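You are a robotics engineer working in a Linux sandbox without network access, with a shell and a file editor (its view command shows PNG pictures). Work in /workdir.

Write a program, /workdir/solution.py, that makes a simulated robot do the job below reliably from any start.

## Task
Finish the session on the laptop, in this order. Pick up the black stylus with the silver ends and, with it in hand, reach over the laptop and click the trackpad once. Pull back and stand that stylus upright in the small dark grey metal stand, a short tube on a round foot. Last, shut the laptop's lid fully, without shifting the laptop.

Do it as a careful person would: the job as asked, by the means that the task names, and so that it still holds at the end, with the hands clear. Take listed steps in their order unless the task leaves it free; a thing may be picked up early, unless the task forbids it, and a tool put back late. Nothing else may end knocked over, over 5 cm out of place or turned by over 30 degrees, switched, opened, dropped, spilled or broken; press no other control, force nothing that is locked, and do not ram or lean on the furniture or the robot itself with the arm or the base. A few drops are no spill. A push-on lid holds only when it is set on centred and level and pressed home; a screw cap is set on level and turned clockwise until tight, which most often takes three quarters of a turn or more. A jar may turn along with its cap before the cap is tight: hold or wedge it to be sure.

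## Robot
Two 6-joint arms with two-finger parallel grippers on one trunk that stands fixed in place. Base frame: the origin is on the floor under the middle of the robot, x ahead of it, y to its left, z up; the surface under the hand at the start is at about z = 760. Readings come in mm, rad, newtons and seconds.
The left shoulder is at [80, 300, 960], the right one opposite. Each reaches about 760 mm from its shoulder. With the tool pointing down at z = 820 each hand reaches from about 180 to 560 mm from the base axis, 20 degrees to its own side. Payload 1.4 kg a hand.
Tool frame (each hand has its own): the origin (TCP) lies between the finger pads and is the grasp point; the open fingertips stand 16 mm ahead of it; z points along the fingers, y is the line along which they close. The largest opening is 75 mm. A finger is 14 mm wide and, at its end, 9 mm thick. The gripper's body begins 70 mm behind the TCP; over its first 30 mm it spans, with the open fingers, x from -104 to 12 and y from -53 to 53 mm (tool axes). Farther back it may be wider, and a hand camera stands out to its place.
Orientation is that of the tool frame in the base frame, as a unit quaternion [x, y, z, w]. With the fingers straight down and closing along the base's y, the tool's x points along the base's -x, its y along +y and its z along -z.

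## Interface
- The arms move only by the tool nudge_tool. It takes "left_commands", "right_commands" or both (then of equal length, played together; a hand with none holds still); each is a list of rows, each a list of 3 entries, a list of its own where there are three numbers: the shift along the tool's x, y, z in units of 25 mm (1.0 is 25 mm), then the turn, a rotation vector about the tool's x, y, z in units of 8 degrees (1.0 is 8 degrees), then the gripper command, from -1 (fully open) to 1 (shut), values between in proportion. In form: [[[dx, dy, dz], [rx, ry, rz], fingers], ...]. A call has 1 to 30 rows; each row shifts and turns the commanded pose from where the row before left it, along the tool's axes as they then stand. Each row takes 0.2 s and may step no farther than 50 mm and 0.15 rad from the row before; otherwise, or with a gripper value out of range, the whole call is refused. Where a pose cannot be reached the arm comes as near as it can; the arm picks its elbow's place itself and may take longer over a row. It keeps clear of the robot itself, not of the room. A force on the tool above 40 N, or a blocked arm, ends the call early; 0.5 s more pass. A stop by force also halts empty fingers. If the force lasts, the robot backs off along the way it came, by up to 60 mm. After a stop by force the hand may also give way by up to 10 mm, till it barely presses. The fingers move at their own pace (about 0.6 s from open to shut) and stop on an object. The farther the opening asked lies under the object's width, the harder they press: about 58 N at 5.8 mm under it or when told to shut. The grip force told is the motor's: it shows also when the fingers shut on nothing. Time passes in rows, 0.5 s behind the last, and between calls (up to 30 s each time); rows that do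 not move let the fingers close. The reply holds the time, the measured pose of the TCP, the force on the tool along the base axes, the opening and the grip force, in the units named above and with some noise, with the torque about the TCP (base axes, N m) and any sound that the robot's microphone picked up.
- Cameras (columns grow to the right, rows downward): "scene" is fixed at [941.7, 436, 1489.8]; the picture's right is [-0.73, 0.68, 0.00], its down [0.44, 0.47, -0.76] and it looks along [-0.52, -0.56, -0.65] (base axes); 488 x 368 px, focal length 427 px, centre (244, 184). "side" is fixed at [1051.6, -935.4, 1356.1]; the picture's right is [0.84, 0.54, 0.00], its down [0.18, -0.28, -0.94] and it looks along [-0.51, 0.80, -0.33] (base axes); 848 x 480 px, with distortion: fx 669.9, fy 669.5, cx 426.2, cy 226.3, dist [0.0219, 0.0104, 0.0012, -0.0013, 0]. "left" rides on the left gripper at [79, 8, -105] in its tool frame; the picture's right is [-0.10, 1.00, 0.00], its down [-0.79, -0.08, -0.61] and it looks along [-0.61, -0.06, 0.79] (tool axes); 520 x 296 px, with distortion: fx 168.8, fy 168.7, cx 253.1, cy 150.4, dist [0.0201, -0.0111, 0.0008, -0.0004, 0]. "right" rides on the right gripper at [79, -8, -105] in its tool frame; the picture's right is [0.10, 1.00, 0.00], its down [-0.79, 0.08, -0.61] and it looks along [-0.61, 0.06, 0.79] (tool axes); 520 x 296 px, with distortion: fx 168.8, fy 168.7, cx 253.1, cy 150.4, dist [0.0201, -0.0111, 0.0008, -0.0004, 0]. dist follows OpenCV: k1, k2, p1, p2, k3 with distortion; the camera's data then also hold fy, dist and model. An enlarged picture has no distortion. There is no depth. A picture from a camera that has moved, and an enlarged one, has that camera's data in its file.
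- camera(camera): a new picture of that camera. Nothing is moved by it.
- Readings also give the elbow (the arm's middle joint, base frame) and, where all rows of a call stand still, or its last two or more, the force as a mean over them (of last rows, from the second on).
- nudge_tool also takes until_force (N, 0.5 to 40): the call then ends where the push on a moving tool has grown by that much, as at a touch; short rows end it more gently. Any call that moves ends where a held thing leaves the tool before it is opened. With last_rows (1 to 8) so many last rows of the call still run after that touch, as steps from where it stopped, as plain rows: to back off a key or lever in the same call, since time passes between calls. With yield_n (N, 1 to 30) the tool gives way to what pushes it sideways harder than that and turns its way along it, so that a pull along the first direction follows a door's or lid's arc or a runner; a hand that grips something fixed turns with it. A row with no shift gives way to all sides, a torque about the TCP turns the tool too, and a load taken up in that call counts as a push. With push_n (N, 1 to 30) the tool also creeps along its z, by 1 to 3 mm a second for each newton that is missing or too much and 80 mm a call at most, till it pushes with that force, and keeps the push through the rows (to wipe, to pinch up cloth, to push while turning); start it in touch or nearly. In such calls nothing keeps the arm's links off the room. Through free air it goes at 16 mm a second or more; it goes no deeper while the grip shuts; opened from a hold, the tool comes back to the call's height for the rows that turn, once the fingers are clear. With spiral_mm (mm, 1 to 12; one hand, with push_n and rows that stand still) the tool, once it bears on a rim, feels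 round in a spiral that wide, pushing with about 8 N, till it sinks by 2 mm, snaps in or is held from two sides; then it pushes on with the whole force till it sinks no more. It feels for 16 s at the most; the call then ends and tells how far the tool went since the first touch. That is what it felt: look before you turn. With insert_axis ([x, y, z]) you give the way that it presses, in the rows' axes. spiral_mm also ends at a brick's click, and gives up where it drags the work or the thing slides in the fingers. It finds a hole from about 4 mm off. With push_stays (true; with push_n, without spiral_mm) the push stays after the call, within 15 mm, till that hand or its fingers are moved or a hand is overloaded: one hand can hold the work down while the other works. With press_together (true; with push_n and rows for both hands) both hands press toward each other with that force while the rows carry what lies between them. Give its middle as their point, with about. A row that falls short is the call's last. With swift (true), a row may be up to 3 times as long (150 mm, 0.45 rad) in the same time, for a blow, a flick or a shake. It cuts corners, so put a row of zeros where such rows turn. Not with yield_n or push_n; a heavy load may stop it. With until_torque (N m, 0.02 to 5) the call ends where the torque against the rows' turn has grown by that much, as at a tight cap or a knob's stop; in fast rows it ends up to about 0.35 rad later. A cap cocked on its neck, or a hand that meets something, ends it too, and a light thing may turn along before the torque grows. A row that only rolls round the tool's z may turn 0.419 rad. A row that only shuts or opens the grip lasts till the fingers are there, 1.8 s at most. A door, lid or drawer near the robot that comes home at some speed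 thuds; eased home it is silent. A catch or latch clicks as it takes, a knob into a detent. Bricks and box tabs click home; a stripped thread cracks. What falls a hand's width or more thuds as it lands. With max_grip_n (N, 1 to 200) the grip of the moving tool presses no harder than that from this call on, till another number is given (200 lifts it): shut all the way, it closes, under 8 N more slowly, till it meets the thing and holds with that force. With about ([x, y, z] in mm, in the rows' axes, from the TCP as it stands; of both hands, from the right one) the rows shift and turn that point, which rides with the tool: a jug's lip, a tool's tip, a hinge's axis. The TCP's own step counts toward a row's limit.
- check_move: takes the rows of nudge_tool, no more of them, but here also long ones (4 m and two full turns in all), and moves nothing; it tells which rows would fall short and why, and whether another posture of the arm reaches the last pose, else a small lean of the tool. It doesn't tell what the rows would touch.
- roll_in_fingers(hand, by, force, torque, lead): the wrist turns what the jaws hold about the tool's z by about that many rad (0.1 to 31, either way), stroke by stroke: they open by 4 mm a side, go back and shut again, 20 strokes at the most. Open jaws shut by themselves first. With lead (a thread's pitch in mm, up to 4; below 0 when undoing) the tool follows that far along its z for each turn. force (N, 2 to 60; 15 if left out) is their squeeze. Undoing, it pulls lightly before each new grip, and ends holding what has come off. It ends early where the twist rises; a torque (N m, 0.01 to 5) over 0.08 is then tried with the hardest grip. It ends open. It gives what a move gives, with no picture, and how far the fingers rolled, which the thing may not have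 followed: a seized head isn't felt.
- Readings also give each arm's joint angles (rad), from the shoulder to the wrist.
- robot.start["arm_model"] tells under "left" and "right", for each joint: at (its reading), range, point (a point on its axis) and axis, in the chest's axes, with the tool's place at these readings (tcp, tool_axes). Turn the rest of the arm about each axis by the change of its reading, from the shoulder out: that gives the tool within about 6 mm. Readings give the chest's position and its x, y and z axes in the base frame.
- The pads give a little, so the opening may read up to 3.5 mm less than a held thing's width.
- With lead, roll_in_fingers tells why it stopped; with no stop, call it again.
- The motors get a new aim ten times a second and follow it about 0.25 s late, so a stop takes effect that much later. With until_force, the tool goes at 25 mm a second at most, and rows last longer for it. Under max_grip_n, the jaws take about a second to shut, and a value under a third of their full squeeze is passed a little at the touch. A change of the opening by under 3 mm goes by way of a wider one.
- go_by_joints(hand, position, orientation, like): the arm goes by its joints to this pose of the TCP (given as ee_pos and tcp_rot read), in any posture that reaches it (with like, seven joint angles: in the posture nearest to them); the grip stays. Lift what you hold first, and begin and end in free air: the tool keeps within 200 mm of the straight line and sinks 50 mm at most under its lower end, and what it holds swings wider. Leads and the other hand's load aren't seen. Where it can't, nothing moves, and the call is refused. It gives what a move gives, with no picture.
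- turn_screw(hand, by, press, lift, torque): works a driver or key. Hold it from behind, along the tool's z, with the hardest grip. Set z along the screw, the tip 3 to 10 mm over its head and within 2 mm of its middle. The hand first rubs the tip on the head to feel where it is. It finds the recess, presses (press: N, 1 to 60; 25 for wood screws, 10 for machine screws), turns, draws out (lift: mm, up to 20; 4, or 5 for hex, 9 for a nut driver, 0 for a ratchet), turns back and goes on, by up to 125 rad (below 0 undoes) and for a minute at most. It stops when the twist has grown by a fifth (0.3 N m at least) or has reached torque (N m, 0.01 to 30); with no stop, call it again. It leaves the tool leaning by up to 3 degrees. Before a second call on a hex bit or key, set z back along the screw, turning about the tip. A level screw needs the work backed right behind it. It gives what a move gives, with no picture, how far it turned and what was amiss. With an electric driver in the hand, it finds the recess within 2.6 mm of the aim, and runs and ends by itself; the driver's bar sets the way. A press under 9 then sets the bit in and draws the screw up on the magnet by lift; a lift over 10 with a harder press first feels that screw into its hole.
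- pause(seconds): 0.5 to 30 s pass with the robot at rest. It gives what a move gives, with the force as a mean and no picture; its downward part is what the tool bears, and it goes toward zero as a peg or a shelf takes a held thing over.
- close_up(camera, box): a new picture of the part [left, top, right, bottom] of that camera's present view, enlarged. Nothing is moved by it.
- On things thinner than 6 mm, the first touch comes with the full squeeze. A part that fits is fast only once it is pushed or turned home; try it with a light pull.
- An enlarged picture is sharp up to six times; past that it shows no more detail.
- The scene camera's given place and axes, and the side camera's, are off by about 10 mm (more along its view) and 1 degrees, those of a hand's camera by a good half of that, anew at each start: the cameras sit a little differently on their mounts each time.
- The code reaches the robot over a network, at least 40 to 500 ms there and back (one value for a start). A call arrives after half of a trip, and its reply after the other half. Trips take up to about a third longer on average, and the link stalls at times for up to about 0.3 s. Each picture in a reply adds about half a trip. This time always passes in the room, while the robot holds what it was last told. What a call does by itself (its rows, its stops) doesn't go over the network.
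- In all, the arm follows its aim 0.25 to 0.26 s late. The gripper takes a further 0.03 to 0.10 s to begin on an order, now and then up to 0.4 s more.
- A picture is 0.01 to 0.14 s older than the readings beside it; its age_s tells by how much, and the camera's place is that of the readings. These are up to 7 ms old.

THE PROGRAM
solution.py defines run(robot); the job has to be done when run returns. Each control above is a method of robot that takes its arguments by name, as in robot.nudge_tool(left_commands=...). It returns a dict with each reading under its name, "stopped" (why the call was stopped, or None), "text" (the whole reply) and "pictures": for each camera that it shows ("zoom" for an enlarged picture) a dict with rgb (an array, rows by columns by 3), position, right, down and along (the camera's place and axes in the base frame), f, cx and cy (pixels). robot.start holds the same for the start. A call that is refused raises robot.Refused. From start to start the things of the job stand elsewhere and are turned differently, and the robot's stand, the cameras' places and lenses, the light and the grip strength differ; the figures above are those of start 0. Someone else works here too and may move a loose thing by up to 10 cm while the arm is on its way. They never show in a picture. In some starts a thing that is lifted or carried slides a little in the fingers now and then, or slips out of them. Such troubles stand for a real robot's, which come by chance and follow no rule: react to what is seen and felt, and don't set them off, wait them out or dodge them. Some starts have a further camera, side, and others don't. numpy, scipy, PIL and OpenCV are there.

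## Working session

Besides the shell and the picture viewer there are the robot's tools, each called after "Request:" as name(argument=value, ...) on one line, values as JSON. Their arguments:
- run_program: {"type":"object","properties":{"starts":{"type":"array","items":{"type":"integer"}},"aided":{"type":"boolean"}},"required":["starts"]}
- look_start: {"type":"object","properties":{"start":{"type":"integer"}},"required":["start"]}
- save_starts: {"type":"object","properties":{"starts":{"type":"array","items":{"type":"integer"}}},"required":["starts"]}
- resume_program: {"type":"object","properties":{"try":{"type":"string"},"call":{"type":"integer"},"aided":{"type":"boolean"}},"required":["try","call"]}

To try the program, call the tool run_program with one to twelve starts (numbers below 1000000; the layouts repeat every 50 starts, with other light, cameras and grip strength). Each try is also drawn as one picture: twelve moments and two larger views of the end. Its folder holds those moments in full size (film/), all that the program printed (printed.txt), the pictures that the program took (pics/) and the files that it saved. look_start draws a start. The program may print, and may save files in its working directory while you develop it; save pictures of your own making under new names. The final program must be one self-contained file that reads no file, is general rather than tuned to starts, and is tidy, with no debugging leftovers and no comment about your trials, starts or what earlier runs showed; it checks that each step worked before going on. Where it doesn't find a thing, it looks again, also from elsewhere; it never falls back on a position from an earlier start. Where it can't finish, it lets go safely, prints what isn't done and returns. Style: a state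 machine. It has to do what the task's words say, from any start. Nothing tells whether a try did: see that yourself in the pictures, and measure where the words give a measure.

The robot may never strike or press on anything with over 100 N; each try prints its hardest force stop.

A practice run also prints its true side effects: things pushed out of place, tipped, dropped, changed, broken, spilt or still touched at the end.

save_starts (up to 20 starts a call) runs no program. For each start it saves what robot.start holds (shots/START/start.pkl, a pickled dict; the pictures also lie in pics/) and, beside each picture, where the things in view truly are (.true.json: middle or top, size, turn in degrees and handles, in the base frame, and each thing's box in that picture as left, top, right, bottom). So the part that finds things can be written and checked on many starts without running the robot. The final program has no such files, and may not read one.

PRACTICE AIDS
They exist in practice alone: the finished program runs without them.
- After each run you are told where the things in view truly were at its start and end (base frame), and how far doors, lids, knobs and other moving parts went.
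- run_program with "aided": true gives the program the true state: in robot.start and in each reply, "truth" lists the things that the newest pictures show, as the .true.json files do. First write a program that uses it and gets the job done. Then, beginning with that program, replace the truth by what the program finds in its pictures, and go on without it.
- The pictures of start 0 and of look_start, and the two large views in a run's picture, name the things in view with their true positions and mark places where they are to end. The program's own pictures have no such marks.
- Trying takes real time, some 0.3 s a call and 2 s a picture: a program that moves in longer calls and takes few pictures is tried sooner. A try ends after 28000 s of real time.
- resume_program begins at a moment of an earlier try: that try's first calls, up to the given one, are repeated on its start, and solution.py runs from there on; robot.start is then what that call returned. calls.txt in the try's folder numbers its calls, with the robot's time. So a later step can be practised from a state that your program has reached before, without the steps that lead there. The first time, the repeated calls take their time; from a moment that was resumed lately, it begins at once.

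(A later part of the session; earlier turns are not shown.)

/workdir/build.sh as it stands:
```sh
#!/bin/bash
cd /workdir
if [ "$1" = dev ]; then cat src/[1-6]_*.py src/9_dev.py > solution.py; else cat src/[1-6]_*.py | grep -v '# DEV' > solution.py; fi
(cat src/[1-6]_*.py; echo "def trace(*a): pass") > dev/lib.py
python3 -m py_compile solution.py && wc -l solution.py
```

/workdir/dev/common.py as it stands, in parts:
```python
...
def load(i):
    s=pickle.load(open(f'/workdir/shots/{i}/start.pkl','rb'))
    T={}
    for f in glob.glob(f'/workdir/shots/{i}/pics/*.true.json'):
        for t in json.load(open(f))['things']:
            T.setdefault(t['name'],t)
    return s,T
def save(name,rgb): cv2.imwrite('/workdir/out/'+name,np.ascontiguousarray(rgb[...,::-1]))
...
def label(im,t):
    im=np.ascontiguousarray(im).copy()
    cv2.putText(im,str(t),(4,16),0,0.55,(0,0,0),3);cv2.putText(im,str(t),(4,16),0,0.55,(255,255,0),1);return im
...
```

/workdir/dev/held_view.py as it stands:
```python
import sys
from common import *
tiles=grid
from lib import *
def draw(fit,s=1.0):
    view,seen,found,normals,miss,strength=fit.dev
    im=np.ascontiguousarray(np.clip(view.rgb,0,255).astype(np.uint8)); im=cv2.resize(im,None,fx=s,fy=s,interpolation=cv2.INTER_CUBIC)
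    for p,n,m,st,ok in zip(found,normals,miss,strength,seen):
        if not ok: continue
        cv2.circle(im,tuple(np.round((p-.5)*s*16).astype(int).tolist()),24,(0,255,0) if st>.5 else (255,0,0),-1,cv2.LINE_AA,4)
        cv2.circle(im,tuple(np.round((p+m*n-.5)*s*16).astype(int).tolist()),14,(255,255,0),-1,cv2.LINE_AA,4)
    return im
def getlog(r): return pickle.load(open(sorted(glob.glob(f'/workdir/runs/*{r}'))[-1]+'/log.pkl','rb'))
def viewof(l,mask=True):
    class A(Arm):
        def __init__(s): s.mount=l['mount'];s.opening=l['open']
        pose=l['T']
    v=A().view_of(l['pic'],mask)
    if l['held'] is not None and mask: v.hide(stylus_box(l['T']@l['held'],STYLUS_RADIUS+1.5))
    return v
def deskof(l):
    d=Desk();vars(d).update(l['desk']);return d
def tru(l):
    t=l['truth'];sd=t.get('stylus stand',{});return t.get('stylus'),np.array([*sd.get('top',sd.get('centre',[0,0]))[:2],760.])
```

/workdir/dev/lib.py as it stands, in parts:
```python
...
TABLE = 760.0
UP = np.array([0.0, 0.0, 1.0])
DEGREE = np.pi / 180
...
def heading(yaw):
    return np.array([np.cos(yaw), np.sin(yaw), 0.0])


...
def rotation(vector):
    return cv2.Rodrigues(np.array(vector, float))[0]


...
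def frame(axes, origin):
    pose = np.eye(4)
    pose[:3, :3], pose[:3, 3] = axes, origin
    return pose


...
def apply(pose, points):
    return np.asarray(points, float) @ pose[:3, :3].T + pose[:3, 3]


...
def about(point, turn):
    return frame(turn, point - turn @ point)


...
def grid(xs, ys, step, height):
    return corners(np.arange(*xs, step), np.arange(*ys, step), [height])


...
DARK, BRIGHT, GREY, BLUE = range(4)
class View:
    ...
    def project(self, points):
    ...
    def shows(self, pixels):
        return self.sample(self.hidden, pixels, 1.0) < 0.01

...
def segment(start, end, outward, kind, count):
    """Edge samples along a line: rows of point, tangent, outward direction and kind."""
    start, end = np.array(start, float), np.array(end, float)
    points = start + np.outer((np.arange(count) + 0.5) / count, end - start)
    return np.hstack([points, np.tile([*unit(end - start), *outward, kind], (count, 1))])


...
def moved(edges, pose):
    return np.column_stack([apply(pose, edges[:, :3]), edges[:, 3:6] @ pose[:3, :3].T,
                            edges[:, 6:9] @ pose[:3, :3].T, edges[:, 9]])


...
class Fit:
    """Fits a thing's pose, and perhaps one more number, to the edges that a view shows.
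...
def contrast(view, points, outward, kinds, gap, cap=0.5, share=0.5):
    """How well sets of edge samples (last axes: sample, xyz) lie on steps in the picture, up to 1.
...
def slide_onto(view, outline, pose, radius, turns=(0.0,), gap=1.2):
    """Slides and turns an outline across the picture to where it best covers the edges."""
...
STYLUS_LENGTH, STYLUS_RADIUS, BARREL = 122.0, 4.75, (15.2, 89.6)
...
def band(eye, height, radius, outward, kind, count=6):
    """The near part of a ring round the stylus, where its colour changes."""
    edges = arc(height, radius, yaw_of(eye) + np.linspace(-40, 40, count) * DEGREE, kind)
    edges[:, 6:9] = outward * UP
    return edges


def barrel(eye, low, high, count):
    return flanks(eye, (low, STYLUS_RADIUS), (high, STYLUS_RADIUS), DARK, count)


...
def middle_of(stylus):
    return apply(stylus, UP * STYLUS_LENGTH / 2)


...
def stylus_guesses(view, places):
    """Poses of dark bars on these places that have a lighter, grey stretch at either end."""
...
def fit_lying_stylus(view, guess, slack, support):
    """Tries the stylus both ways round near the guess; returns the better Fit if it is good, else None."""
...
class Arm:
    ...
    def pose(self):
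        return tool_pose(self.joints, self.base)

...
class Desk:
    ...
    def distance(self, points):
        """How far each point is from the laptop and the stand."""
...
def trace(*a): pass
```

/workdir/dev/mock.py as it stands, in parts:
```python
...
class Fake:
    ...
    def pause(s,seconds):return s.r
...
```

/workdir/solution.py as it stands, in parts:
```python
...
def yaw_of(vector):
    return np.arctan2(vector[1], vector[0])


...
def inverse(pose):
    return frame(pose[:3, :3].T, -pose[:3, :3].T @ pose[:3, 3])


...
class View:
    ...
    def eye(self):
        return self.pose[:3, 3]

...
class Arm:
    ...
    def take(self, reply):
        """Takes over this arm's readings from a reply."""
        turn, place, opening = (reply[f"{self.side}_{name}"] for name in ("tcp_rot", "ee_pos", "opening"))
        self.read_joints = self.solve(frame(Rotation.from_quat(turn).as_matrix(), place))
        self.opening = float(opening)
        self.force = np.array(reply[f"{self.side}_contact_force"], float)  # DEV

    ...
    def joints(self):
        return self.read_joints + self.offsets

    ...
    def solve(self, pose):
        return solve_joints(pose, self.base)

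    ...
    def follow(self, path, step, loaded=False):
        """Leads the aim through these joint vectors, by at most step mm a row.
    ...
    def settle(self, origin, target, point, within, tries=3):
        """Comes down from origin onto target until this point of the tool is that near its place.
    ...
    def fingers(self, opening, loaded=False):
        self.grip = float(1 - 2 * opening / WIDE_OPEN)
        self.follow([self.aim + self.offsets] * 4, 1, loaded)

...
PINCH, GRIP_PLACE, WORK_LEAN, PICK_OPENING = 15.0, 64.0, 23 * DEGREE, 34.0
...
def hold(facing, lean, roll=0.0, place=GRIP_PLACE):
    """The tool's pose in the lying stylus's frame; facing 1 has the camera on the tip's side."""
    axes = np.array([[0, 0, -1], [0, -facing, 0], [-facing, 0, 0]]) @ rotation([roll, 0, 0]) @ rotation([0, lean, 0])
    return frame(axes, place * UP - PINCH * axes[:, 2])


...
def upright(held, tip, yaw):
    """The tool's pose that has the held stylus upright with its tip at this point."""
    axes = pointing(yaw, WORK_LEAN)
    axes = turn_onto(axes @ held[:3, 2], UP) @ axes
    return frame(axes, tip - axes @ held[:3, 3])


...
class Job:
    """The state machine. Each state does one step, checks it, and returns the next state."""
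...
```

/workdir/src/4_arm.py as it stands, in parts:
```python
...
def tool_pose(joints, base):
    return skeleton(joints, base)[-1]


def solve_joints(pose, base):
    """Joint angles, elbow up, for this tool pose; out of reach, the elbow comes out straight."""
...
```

```bash
cd /workdir/dev && cat > drift.py <<'EOF'
import sys,re
from held_view import *
np.set_printoptions(precision=1,suppress=True,linewidth=200,sign=' ',floatmode='fixed')
for r in sorted(sum([glob.glob('/workdir/runs/'+g) for g in sys.argv[1:]],[])):
    R={x['n']:x for x in pickle.load(open(r+'/reads.pkl','rb'))}
    T=[l.split() for l in open(r+'/trace.txt')]
    lag=[int(t[0]) for t in T if t[2]=='lag'][:2]
    if len(lag)<2: continue
    n0=max(n for n in R if n<lag[0]); ns=sorted(n for n in R if n<=n0)
    q=lambda n:np.array(R[n]['left_joint angles'] if 'left_joint angles' in R[n] else R[n]['left_joint_angles'])
    import lib
    base=np.array([80,300,960.]) 
    def J(n): 
        x=R[n]; return solve_joints(frame(Rotation.from_quat(x['left_tcp_rot']).as_matrix(),x['left_ee_pos']),BASE)
    st=pickle.load(open('/workdir/shots/%d/start.pkl'%(int(r.split('start')[1])%50),'rb'))
    p=np.array(st['arm_model']['left']['point'])+st['chest position'];BASE=np.array([p[0,0],p[0,1],p[1,2]])
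    def tip(n): 
        return apply(tool_pose(J(n),BASE),R[lag[0]]['held'][:3,3])
    rad=heading(J(n0)[0]);lat=np.cross(UP,rad)
    d=[tip(n)-tip(n0) for n in lag]
    print(r[-11:],'q',np.degrees(J(n0)).round(),'dq mrad',1000*(J(lag[1])-J(n0))[[0,4,5]],'dpitch %.1f'%(1000*(J(lag[1])-J(n0))[1:4].sum()),'rad',np.array([x@rad for x in d]),'lat',np.array([x@lat for x in d]))
EOF
python3 drift.py '014*' '015*'
```

```text
014_start18 q [-16.0  54.0  69.0  -8.0 -31.0  10.0] dq mrad [-2.4  0.7  0.0] dpitch -5.7 rad [ 0.2 -0.4] lat [-1.2 -1.5]
014_start30 q [-23.0  23.0 126.0 -37.0   1.0   0.0] dq mrad [-4.4  2.7  0.4] dpitch -0.9 rad [ 0.0  0.1] lat [-1.4 -1.7]
014_start31 q [ -5.0  52.0  70.0   1.0 -47.0  22.0] dq mrad [-0.1 -0.2 -2.4] dpitch 1.9 rad [-0.3 -0.5] lat [-0.5 -0.2]
/014_start4 q [ -7.0  18.0 132.0 -35.0  -1.0   0.0] dq mrad [-6.2  6.3  0.2] dpitch 0.2 rad [-0.5 -0.1] lat [-1.5 -1.7]
/014_start5 q [  1.0  19.0 134.0 -40.0   0.0   5.0] dq mrad [-5.8  2.6 -1.6] dpitch 0.1 rad [-1.1 -0.0] lat [-2.2 -2.5]
/014_start6 q [ -3.0  18.0 130.0 -40.0  -1.0   1.0] dq mrad [ -5.2   7.1 -14.9] dpitch -0.5 rad [-0.9 -0.6] lat [-2.1 -2.7]
015_start10 q [  1.0  28.0 111.0 -23.0  -1.0  -2.0] dq mrad [-2.4  9.3 -1.3] dpitch 1.8 rad [ 0.8  0.5] lat [ 0.9  0.5]
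015_start11 q [ -2.0  16.0 140.0 -48.0  -3.0  -3.0] dq mrad [-0.4 -2.3  0.3] dpitch -1.7 rad [-0.6 -1.3] lat [ 0.3 -0.6]
015_start13 q [-19.0   5.0 140.0 -22.0  -1.0  -0.0] dq mrad [-6.6  0.0  0.0] dpitch -47.3 rad [  5.4  13.6] lat [-2.2 -2.9]
015_start14 q [-12.0  13.0 138.0 -39.0  -3.0  -4.0] dq mrad [-6.8  6.6  0.1] dpitch 1.9 rad [-1.6 -0.9] lat [-1.5 -1.8]
015_start15 q [-14.0  17.0 133.0 -36.0  -1.0  -2.0] dq mrad [-2.9  1.3  0.3] dpitch 1.8 rad [-0.9 -0.6] lat [-0.7 -1.1]
/015_start7 q [ -6.0  30.0 115.0 -36.0   0.0  -1.0] dq mrad [-1.2  0.0  1.4] dpitch -2.7 rad [-0.5 -0.6] lat [-0.3 -0.5]
/015_start8 q [ -6.0  19.0 133.0 -42.0  -1.0  -0.0] dq mrad [-2.5  1.1  0.7] dpitch 2.8 rad [-0.2 -0.8] lat [-0.8 -0.9]
/015_start9 q [  6.0  24.0 124.0 -38.0  -2.0  -1.0] dq mrad [-0.9 -3.1  1.8] dpitch -0.0 rad [-1.1  0.0] lat [-0.8 -0.9]
```

```bash
cd /workdir && ./build.sh dev && cat >> solution.py <<'EOF'
def test(self):
    arm = self.left; arm.fingers(8)
    held = inverse(hold(1, WORK_LEAN)); tip = held[:3, 3]
    np.set_printoptions(precision=1, suppress=True, linewidth=200, floatmode='fixed')
    P = np.array([524, 250, 900.]); yaw = yaw_of(P - arm.base)
    at = lambda h: upright(held, P + h * UP, yaw)
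    arm.follow([arm.solve(at(60))], 25)
    def err(h): return '%s%s' % (1000 * (arm.joints - arm.solve(at(h))), apply(arm.pose, tip) - P - h * UP)
    for rep in range(2):
        arm.settle(at(44), at(8), tip, 1.2, 2); print('settled', err(8))
        arm.take(arm.robot.pause(seconds=3)); print('  waited', err(8)); arm.aim = arm.read_joints
        for hs in ((4, 0, -4, -6), (-10, -14)):
            arm.follow([arm.solve(at(h)) for h in hs], 2.5, loaded=True); print('  down  ', err(hs[-1]))
        arm.follow([arm.solve(at(30))], 8)
    for j, A in ((0, 0.004), (4, 0.008), (5, 0.008)):
        q0 = arm.joints.copy(); out = []; arm.aim = arm.read_joints
        for k in (2, 4, 5, 4, 3, 2, 1, 0, -1, -2, -1, 0, 1, 2, 0):
            arm.follow([q0 + k * A * np.eye(6)[j]] * 2, 8, loaded=True); out.append('%d:%.1f' % (1000 * k * A, 1000 * (arm.joints - q0)[j]))
        print('J', j + 1, *out)
Job.run = test
EOF
```

```text
1406 solution.py
```

Request:
run_program(starts=[14,6], aided=true)

```text
start 14: the program crashed; ended at 95 s after 59 calls; force stops 0; side effects: none; picture: runs/020_start14/film.png
truly, at the start (base frame, mm): stylus middle [280.0, 237.0, 765.0], turned 88.0 degrees; trackpad middle [385.0, -100.0, 768.0], slid to -0.0 (shut 0.0, open 1.0); stylus stand top [524.0, 197.0, 768.0], turned -162.0 degrees; laptop lid middle [577.0, -100.0, 880.0], turned to 95.7 degrees (shut 0.0, open 105.0); right arrow key middle [442.0, -229.0, 771.0], slid to -0.0 (shut 0.0, open 1.0); down arrow key middle [442.0, -210.0, 771.0], slid to -0.0 (shut 0.0, open 1.0); up arrow key middle [451.0, -210.0, 771.0], slid to -0.0 (shut 0.0, open 1.0); right shift key middle [466.0, -217.0, 771.0], slid to -0.0 (shut 0.0, open 1.0); enter key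 middle [485.0, -221.0, 772.0], slid to -0.0 (shut 0.0, open 1.0); left arrow key middle [442.0, -190.0, 771.0], slid to -0.0 (shut 0.0, open 1.0); memory card middle [512.0, -258.0, 769.0], turned 0.0 degrees; backslash key middle [504.0, -229.0, 772.0], slid to -0.0 (shut 0.0, open 1.0); slash key middle [466.0, -186.0, 771.0], slid to -0.0 (shut 0.0, open 1.0); quote key middle [485.0, -195.0, 772.0], slid to -0.0 (shut 0.0, open 1.0); right ctrl key middle [447.0, -171.0, 771.0], slid to -0.0 (shut 0.0, open 1.0); right bracket key middle [504.0, -210.0, 772.0], slid to -0.0 (shut 0.0, open 1.0)
truly, at the end (base frame, mm): stylus middle [280.0, 237.0, 765.0], turned 88.0 degrees; trackpad middle [385.0, -100.0, 768.0], slid to -0.0 (shut 0.0, open 1.0); stylus stand top [524.0, 197.0, 768.0], turned -162.0 degrees; laptop lid middle [577.0, -100.0, 880.0], turned to 95.7 degrees (shut 0.0, open 105.0); right arrow key middle [442.0, -229.0, 771.0], slid to -0.0 (shut 0.0, open 1.0); down arrow key middle [442.0, -210.0, 771.0], slid to -0.0 (shut 0.0, open 1.0); up arrow key middle [451.0, -210.0, 771.0], slid to -0.0 (shut 0.0, open 1.0); right shift key middle [466.0, -217.0, 771.0], slid to -0.0 (shut 0.0, open 1.0); enter key middle [485.0, -221.0, 772.0], slid to -0.0 (shut 0.0, open 1.0); left arrow key middle [442.0, -190.0, 771.0], slid to -0.0 (shut 0.0, open 1.0); memory card middle [512.0, -258.0, 769.0], turned 0.0 degrees; backslash key middle [504.0, -229.0, 772.0], slid to -0.0 (shut 0.0, open 1.0); slash key middle [466.0, -186.0, 771.0], slid to -0.0 (shut 0.0, open 1.0); quote key middle [485.0, -195.0, 772.0], slid to -0.0 (shut 0.0, open 1.0); right ctrl key middle [447.0, -171.0, 771.0], slid to -0.0 (shut 0.0, open 1.0); right bracket key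 middle [504.0, -210.0, 772.0], slid to -0.0 (shut 0.0, open 1.0)
truly, parts that move: trackpad slides from 0 (shut) to 1 (open) mm: -0 at the start, -0 to -0 on the way, -0 at the end; laptop lid turns from 0 (shut) to 105 (open) degrees: 95.7 at the start, 95.7 to 95.7 on the way, 95.7 at the end; right arrow key slides from 0 (shut) to 1 (open) mm: -0 at the start, -0 to -0 on the way, -0 at the end; down arrow key slides from 0 (shut) to 1 (open) mm: -0 at the start, -0 to -0 on the way, -0 at the end; up arrow key slides from 0 (shut) to 1 (open) mm: -0 at the start, -0 to -0 on the way, -0 at the end; right shift key slides from 0 (shut) to 1 (open) mm: -0 at the start, -0 to -0 on the way, -0 at the end; enter key slides from 0 (shut) to 1 (open) mm: -0 at the start, -0 to -0 on the way, -0 at the end; left arrow key slides from 0 (shut) to 1 (open) mm: -0 at the start, -0 to -0 on the way, -0 at the end
settled [ 4.0 -6.3  0.0 11.2 -2.1 -2.2][-1.8  1.4  0.4]
  waited [ 4.1 -5.6 -0.9 14.1 -5.0 -1.7][-2.2  0.9 -0.2]
  down   [ 1.2 -3.8 -8.9 13.1 -2.2 -2.5][ 0.5 -0.2  2.7]
  down   [ -1.2  -2.8 -10.2  13.5  -1.1  -1.7][ 0.8 -1.0  2.7]
settled [ 3.0  0.2  1.4  1.8 -1.6  1.9][-0.7  1.3 -1.1]
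  waited [ 2.3  0.3  1.2  3.7 -1.1  1.6][-1.0  1.1 -1.4]
  down   [ 1.0  2.3 -0.3 -4.3 -4.8 -1.9][ 0.8 -0.8  0.1]
  down   [ 1.0  3.1 -6.4  0.9 -4.8 -1.9][ 1.7 -0.9  1.2]
J 1 8:4.2 16:8.2 20:12.3 16:11.0 12:8.8 8:6.2 4:4.8 0:-5.8 -4:-10.5 -8:-13.4 -4:-9.0 0:-8.2 4:-5.2 8:-2.4 0:-7.4
J 5 16:2.8 32:15.0 40:21.4 32:21.4 24:21.0 16:12.5 8:5.3 0:1.3 -8:-15.3 -16:-19.0 -8:-19.5 0:-16.1 8:-8.7 16:-4.6 0:-2.7
J 6 16:14.4 32:24.0 40:36.1 32:35.4 24:30.0 16:15.6 8:15.5 0:-1.2 -8:-1.2 -16:-14.3 -8:-11.6 0:-9.0 8:3.7 16:3.7 0:0.5
Traceback (most recent call last):
  File "solution.py", line 1405, in run
    pickle.dump(TAP.moves, open('moves.pkl', 'wb')); pickle.dump(TAP.reads, open('reads.pkl', 'wb'))
                                                     ~~~~~~~~~~~^^^^^^^^^^^^^^^^^^^^^^^^^^^^^^^^^^^^
AttributeError: Can't get local object 'Tap.__getattr__.<locals>.call'

start 6: the program crashed; ended at 94 s after 59 calls; force stops 0; side effects: none; picture: runs/020_start6/film.png
truly, at the start (base frame, mm): stylus middle [512.0, 157.0, 765.0], turned -126.0 degrees; trackpad middle [485.0, -100.0, 768.0], slid to -0.0 (shut 0.0, open 1.0); stylus stand top [576.0, 269.0, 768.0], turned 160.0 degrees; laptop lid middle [677.0, -100.0, 880.0], turned to 95.7 degrees (shut 0.0, open 105.0); stylus stand middle [576.0, 269.0, 785.0], turned 160.0 degrees; left arrow key middle [542.0, -190.0, 771.0], slid to -0.0 (shut 0.0, open 1.0); right shift key middle [566.0, -217.0, 771.0], slid to -0.0 (shut 0.0, open 1.0); right ctrl key middle [547.0, -171.0, 771.0], slid to -0.0 (shut 0.0, open 1.0); enter key middle [585.0, -221.0, 772.0], slid to -0.0 (shut 0.0, open 1.0); slash key middle [566.0, -186.0, 771.0], slid to -0.0 (shut 0.0, open 1.0); menu key middle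 [547.0, -152.0, 771.0], slid to -0.0 (shut 0.0, open 1.0); quote key middle [585.0, -195.0, 772.0], slid to -0.0 (shut 0.0, open 1.0); full stop key middle [566.0, -167.0, 771.0], slid to -0.0 (shut 0.0, open 1.0); backslash key middle [604.0, -229.0, 772.0], slid to -0.0 (shut 0.0, open 1.0); memory card middle [612.0, -258.0, 769.0], turned 0.0 degrees; right alt key middle [547.0, -133.0, 771.0], slid to -0.0 (shut 0.0, open 1.0)
truly, at the end (base frame, mm): stylus middle [512.0, 157.0, 765.0], turned -126.0 degrees; trackpad middle [485.0, -100.0, 768.0], slid to -0.0 (shut 0.0, open 1.0); stylus stand top [576.0, 269.0, 768.0], turned 160.0 degrees; laptop lid middle [677.0, -100.0, 880.0], turned to 95.7 degrees (shut 0.0, open 105.0); stylus stand middle [576.0, 269.0, 785.0], turned 160.0 degrees; left arrow key middle [542.0, -190.0, 771.0], slid to -0.0 (shut 0.0, open 1.0); right shift key middle [566.0, -217.0, 771.0], slid to -0.0 (shut 0.0, open 1.0); right ctrl key middle [547.0, -171.0, 771.0], slid to -0.0 (shut 0.0, open 1.0); enter key middle [585.0, -221.0, 772.0], slid to -0.0 (shut 0.0, open 1.0); slash key middle [566.0, -186.0, 771.0], slid to -0.0 (shut 0.0, open 1.0); menu key middle [547.0, -152.0, 771.0], slid to -0.0 (shut 0.0, open 1.0); quote key middle [585.0, -195.0, 772.0], slid to -0.0 (shut 0.0, open 1.0); full stop key middle [566.0, -167.0, 771.0], slid to -0.0 (shut 0.0, open 1.0); backslash key middle [604.0, -229.0, 772.0], slid to -0.0 (shut 0.0, open 1.0); memory card middle [612.0, -258.0, 769.0], turned 0.0 degrees; right alt key middle [547.0, -133.0, 771.0], slid to -0.0 (shut 0.0, open 1.0)
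truly, parts that move: trackpad slides from 0 (shut) to 1 (open) mm: -0 at the start, -0 to -0 on the way, -0 at the end; laptop lid turns from 0 (shut) to 105 (open) degrees: 95.7 at the start, 95.7 to 95.7 on the way, 95.7 at the end; left arrow key slides from 0 (shut) to 1 (open) mm: -0 at the start, -0 to -0 on the way, -0 at the end; right shift key slides from 0 (shut) to 1 (open) mm: -0 at the start, -0 to -0 on the way, -0 at the end; right ctrl key slides from 0 (shut) to 1 (open) mm: -0 at the start, -0 to -0 on the way, -0 at the end; enter key slides from 0 (shut) to 1 (open) mm: -0 at the start, -0 to -0 on the way, -0 at the end; slash key slides from 0 (shut) to 1 (open) mm: -0 at the start, -0 to -0 on the way, -0 at the end; menu key slides from 0 (shut) to 1 (open) mm: -0 at the start, -0 to -0 on the way, -0 at the end
settled [ -1.2   0.3   8.3 -14.8   6.0   5.9][ 0.5  1.2 -0.6]
  waited [ -1.6   0.7   7.1 -11.3   6.3   5.6][ 0.1  1.1 -1.0]
  down   [  2.2  -1.6  -5.9   6.5 -16.1  -0.8][ 0.4 -2.4  1.9]
  down   [ -0.4   1.2  -6.5   7.2 -11.1  -2.5][ 0.3 -2.8  0.7]
settled [-0.1  6.0 -8.4  5.8  2.0 -0.8][ 1.2  0.2 -0.2]
  waited [-0.0  6.1 -8.7  7.7  0.8  0.8][ 0.9  0.1 -0.5]
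  down   [-1.6 -4.1  8.4 -9.4  3.0 -3.7][-0.6 -0.4  0.2]
  down   [-1.6  0.6  1.3 -7.1  1.3 -4.9][ 0.9 -1.1  0.7]
J 1 8:7.2 16:16.2 20:16.0 16:15.1 12:11.7 8:11.4 4:6.4 0:-1.2 -4:0.8 -8:-4.6 -4:-1.9 0:0.3 4:1.3 8:3.5 0:-1.3
J 5 16:4.6 32:16.9 40:26.3 32:27.9 24:19.4 16:8.9 8:4.9 0:0.8 -8:-6.6 -16:-18.7 -8:-22.8 0:-12.4 8:-6.1 16:8.1 0:1.8
J 6 16:12.1 32:23.7 40:32.2 32:32.2 24:29.3 16:21.7 8:12.3 0:10.1 -8:-3.9 -16:-2.6 -8:-2.6 0:-1.7 8:5.5 16:13.1 0:7.7
Traceback (most recent call last):
  File "solution.py", line 1405, in run
    pickle.dump(TAP.moves, open('moves.pkl', 'wb')); pickle.dump(TAP.reads, open('reads.pkl', 'wb'))
                                                     ~~~~~~~~~~~^^^^^^^^^^^^^^^^^^^^^^^^^^^^^^^^^^^^
AttributeError: Can't get local object 'Tap.__getattr__.<locals>.call'
```

```bash
cd /workdir/dev && cat > grip.py <<'EOF'
import sys
from held_view import *
for g in sys.argv[1:]:
  for r in sorted(glob.glob('/workdir/runs/'+g)):
    R=pickle.load(open(r+'/reads.pkl','rb'))
    print(r[-11:],' '.join('%d(%ds):%.1f/%.0f'%(x['n'],x['clock'],x['left_opening'],x['left_gripper_force']) for x in R if x['held'] is not None and x['n']<int(__import__('os').environ.get('N',999)))[:1100])
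EOF
N=100 python3 grip.py 015_start13; python3 grip.py 015_start8 | cut -c1-400; python3 - <<'EOF'
from held_view import *
M=getlog('015_start13')
ims=[label(cv2.resize(M[i]['pic']['rgb'],(400,228),interpolation=cv2.INTER_AREA),f"13:{i}") for i in (14,15,17,27)]
save('a.png',tiles(ims,4))
EOF
```

```text
015_start13 32(49s):7.8/59 33(54s):7.8/60 34(57s):7.8/59 35(60s):7.8/59 36(62s):7.8/59 37(63s):7.8/59 38(64s):7.8/59 39(65s):7.8/59 40(66s):7.8/59 41(67s):7.8/60 57(99s):8.0/59 59(105s):7.7/59 62(109s):7.7/59 63(112s):7.7/59 64(119s):7.7/60 65(121s):7.7/59 66(124s):7.7/59 67(126s):7.7/59 68(130s):7.2/59 71(133s):7.2/59 72(136s):7.2/59 75(140s):7.2/59 80(145s):7.2/59 81(147s):7.2/59 82(149s):7.2/60 83(151s):7.2/59 86(154s):7.4/59 87(157s):7.4/59 88(160s):7.4/59 91(164s):8.0/59 92(168s):0.0/48
/015_start8 28(41s):8.2/57 30(47s):8.2/57 33(52s):8.3/57 34(56s):8.3/57 35(59s):8.3/57 36(66s):8.3/57 37(68s):8.3/57 38(72s):8.3/57 39(73s):8.3/57 40(79s):8.3/57 43(82s):8.3/57 44(85s):8.3/57 47(90s):8.3/57 52(95s):8.3/56 53(97s):8.3/57 54(99s):8.3/57 55(100s):8.3/57 56(102s):8.3/57
```

```bash
cd /workdir
./build.sh dev >/dev/null; cd dev && cat > lying_view.py <<'EOF'
import sys
from held_view import *
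import lib
L=getlog(sys.argv[1]);ims=[]
for i in map(int,sys.argv[2:]):
    l=L[i];view=viewof(l);st,_=tru(l)
    # guess from the previous whole view
    j=max(k for k in range(i) if L[k]['pic']['f']<200)
    if l['state']=='search':
        d=deskof(L[j]);places=grid((200,830),(-300,600),2.5,TABLE);places=places[d.distance(places)>5]
        g=min(stylus_guesses(viewof(L[j]),places),key=lambda g:np.linalg.norm(middle_of(g)-st['centre']))
    else: g=l['desk']['stylus']
    f=fit_lying_stylus(view,g,10,0.0);print(i,middle_of(g).round(),yaw_of(g[:3,2])/DEGREE,f and (round(f.support,2),middle_of(f.pose).round(1),yaw_of(f.pose[:3,2])/DEGREE),st['centre'],st['yaw'])
    ims.append(cv2.resize(draw(f,1.5),(780,444)))
save('a.png',tiles(ims,2))
EOF
python3 lying_view.py 015_start14 23 47 71 118
```

```text
23 [275. 245. 765.] 90.0 (np.float64(0.53), array([277. , 242.9, 759.2]), np.float64(90.60709092352498)) [280.0, 237.0, 765.0] 88.0
47 [275. 240. 765.] 90.0 (np.float64(0.56), array([277.6, 243.4, 758.4]), np.float64(90.46292520305033)) [280.0, 237.0, 765.0] 88.0
71 [275. 245. 765.] 90.0 (np.float64(0.52), array([276.7, 243. , 759.3]), np.float64(90.68918000781524)) [280.0, 237.0, 765.0] 88.0
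118 [275. 240. 765.] 90.0 (np.float64(0.81), array([278.5, 243.5, 759.6]), np.float64(89.13342257091553)) [280.0, 237.0, 765.0] 88.0
```

View /workdir/out/a.png

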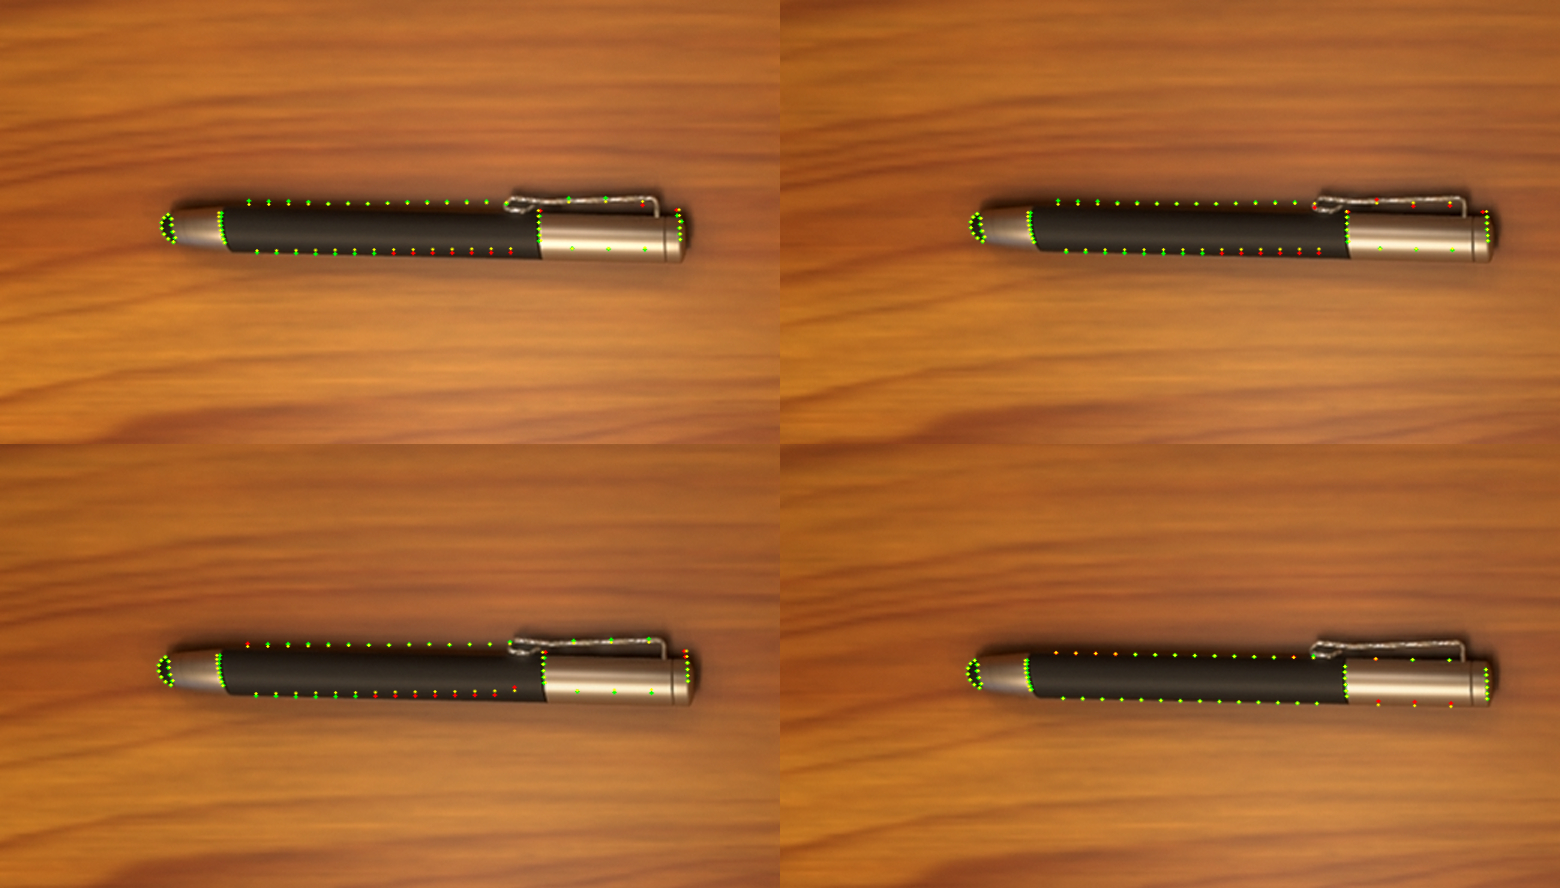

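```bash
cd /workdir/dev && cat > lying_test.py <<'EOF'
import sys
from held_view import *
import lib
from multiprocessing import Pool
def looks(view,pose):
    eye=apply(inverse(pose),view.eye)
    parts=[(band(eye,BARREL[0],STYLUS_RADIUS,-1,DARK),2.5),(band(eye,BARREL[1],STYLUS_RADIUS,1,DARK),2.5),(barrel(eye,19,78,10)[:10],4),(barrel(eye,19,78,10)[10:],4)]
    out=[]
    for e,gap in parts:
        e=moved(e,pose);out.append(contrast(view,e[:,:3],e[:,6:9],e[:,9],gap,0.3))
    e=moved(segment((0,0,1.5),(0,0,12),(0,0,1),DARK,1),pose)
    return out
def one(r):
    L=pickle.load(open(r+'/log.pkl','rb'));out=[];G=[]
    for i,l in enumerate(L):
        if l['state'] not in('search','pick_up') or l['held'] is not None or 'stylus' not in l['truth']: continue
        view=viewof(l)
        if l['state']=='search' and l['pic']['f']<175:
            d=deskof(l);places=grid((200,830),(-300,600),2.5,TABLE);places=places[d.distance(places)>5];G=stylus_guesses(view,places);continue
        gs=[g for g in (G if l['state']=='search' else [l['desk']['stylus']]) if view.shows(view.project(middle_of(g)))]
        for g in gs:
            F=[]
            middle, turns = UP * STYLUS_LENGTH / 2, np.arange(-6, 7, 3) * DEGREE
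            for pose in (g, g @ about(middle, rotation([np.pi, 0, 0]))):
                f=Fit(view, lying_outline, slide_onto(view, lying_outline, pose, 10 if l['state']=='search' else 22, turns, 1.8),[10, 10, 10, 0.1, 0.06, 1e-4], (6, 4, 3, 2, 1.2, 0.8), pivot=middle)
                st=l['truth']['stylus'];near=np.linalg.norm(middle_of(f.pose)-st['centre'])<35
                right=np.cos(yaw_of(f.pose[:3,2])-st['yaw']*DEGREE)>.9
                F.append((r[-11:],i,l['state'],'pos' if near and right else 'rev' if near else 'neg',f.support,f.seen,*looks(view,f.pose)))
            out+=F
    return out
if __name__=='__main__':
    rs=[r for r in sorted(glob.glob('/workdir/runs/0[1-9]*')) if os.path.exists(r+'/log.pkl') and r.split('/')[-1]>='012' and r.split('/')[-1][:3] not in('019','020')]
    R=sum(Pool(8).map(one,rs),[]);pickle.dump(R,open('/tmp/lying.pkl','wb'))
EOF
nproc; sed -i '1a import os' lying_test.py; time python3 lying_test.py; python3 - <<'EOF'
import pickle,numpy as np
R=pickle.load(open('/tmp/lying.pkl','rb'))
for k in('pos','rev','neg'):
    X=[r for r in R if r[3]==k and r[5]>.6];print(k,len(X))
    X.sort(key=lambda r:min(r[6:])+r[4],reverse=k!='pos')
    for r in X[:9]: print('  ',*r[:3],np.round(r[4:],2))
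EOF
```

```text
2
pos 185
   015_start14 10 search [ 0.09  0.91 -0.02 -0.03  0.47  0.52]
   /014_start4 17 search [ 0.14  1.   -0.03  0.03  0.69  0.67]
   /014_start4 16 search [ 0.16  0.83 -0.03  0.01  0.7   0.65]
   /014_start6 9 search [ 0.21  1.   -0.06  0.06  0.71  0.72]
   /014_start6 8 search [ 0.21  0.72 -0.06  0.    0.51  0.53]
   015_start14 84 search [ 0.21  0.88 -0.04 -0.    0.4   0.43]
   013_start28 7 search [ 0.27  0.72 -0.06  0.    0.5   0.34]
   015_start14 23 search [ 0.27  0.97 -0.04  0.01  0.62  0.61]
   015_start14 71 search [ 0.28  0.94 -0.03  0.    0.6   0.6 ]
rev 193
   013_start18 15 pick_up [0.68 1.   1.   1.   1.   0.98]
   015_start10 11 pick_up [0.66 1.   1.   1.   0.99 0.99]
   013_start18 16 pick_up [0.68 1.   1.   1.   0.97 0.99]
   015_start13 38 pick_up [0.65 1.   1.   1.   1.   1.  ]
   015_start15 23 pick_up [0.65 1.   1.   1.   1.   1.  ]
   012_start27 12 pick_up [0.66 1.   1.   1.   1.   0.97]
   015_start13 12 pick_up [0.68 1.   1.   1.   0.96 0.95]
   /012_start3 25 pick_up [0.65 1.   1.   1.   1.   0.98]
   015_start15 24 pick_up [0.64 1.   1.   1.   1.   0.98]
neg 388
   015_start14 69 search [0.3  1.   0.98 1.   0.48 0.43]
   015_start14 69 search [0.29 1.   1.   0.99 0.42 0.43]
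   015_start13 7 search [0.47 1.   0.01 0.05 0.84 0.8 ]
   012_start30 32 search [ 0.48  1.   -0.    0.55  1.    0.96]
   013_start30 30 search [ 0.47  1.   -0.01  0.52  0.99  0.96]
   015_start14 107 search [ 0.43  1.   -0.01 -0.02  1.    0.89]
   015_start13 34 search [ 0.42  0.8   0.07 -0.01  0.56  0.47]
   014_start30 8 search [ 0.43  1.   -0.02  0.55  1.    0.96]
   015_start14 106 search [ 0.45  1.   -0.04 -0.01  1.    0.89]
real	2m51.703s
user	4m9.571s
sys	0m22.873s
```

```bash
python3 - <<'EOF'
import pickle,numpy as np
R=pickle.load(open('/tmp/lying.pkl','rb'))
B={}
for r in R:
    if r[3]=='pos' and r[4]>B.get(r[:2],(0,)*5)[4]: B[r[:2]]=r
X=sorted([r for r in B.values() if r[4]>.36],key=lambda r:min(r[6:]));print(len(X))
for r in X[:6]: print('  ',*r[:3],np.round(r[4:],2))
print()
for r in sorted(X,key=lambda r:r[4])[:8]: print('  ',*r[:3],np.round(r[4:],2))
m=[]
for k,p in B.items():
    rv=[r[4] for r in R if r[:2]==k and r[3]=='rev']
    if rv and p[4]>.36: m.append((round(p[4]-max(rv),2),k,p[2]))
print(sorted(m)[:8])
EOF
```

```text
168
   012_start16 8 search [0.37 0.49 1.   0.   0.35 0.76]
   012_start16 9 search [0.4  0.49 1.   0.   0.32 0.73]
   013_start28 7 search [0.79 0.51 1.   0.   1.   1.  ]
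   013_start28 9 search [0.85 0.52 1.   0.   1.   1.  ]
   015_start15 16 search [0.38 1.   0.37 0.07 1.   1.  ]
   012_start30 42 pick_up [0.65 1.   1.   1.   0.29 0.73]

   012_start16 8 search [0.37 0.49 1.   0.   0.35 0.76]
   015_start15 16 search [0.38 1.   0.37 0.07 1.   1.  ]
   012_start16 9 search [0.4  0.49 1.   0.   0.32 0.73]
   /014_start4 16 search [0.45 1.   1.   0.95 1.   1.  ]
   /014_start4 8 search [0.5 1.  1.  1.  1.  1. ]
   015_start15 12 search [0.51 1.   1.   1.   1.   1.  ]
   /014_start4 20 search [0.51 1.   1.   1.   1.   1.  ]
   015_start14 94 search [0.52 1.   1.   0.66 1.   1.  ]
[(np.float64(-0.02), ('015_start15', 16), 'search'), (np.float64(0.04), ('012_start16', 9), 'search'), (np.float64(0.05), ('012_start16', 8), 'search'), (np.float64(0.07), ('012_start27', 12), 'pick_up'), (np.float64(0.08), ('015_start15', 20), 'search'), (np.float64(0.09), ('012_start27', 13), 'pick_up'), (np.float64(0.1), ('015_start15', 12), 'search'), (np.float64(0.11), ('015_start15', 7), 'search')]
```

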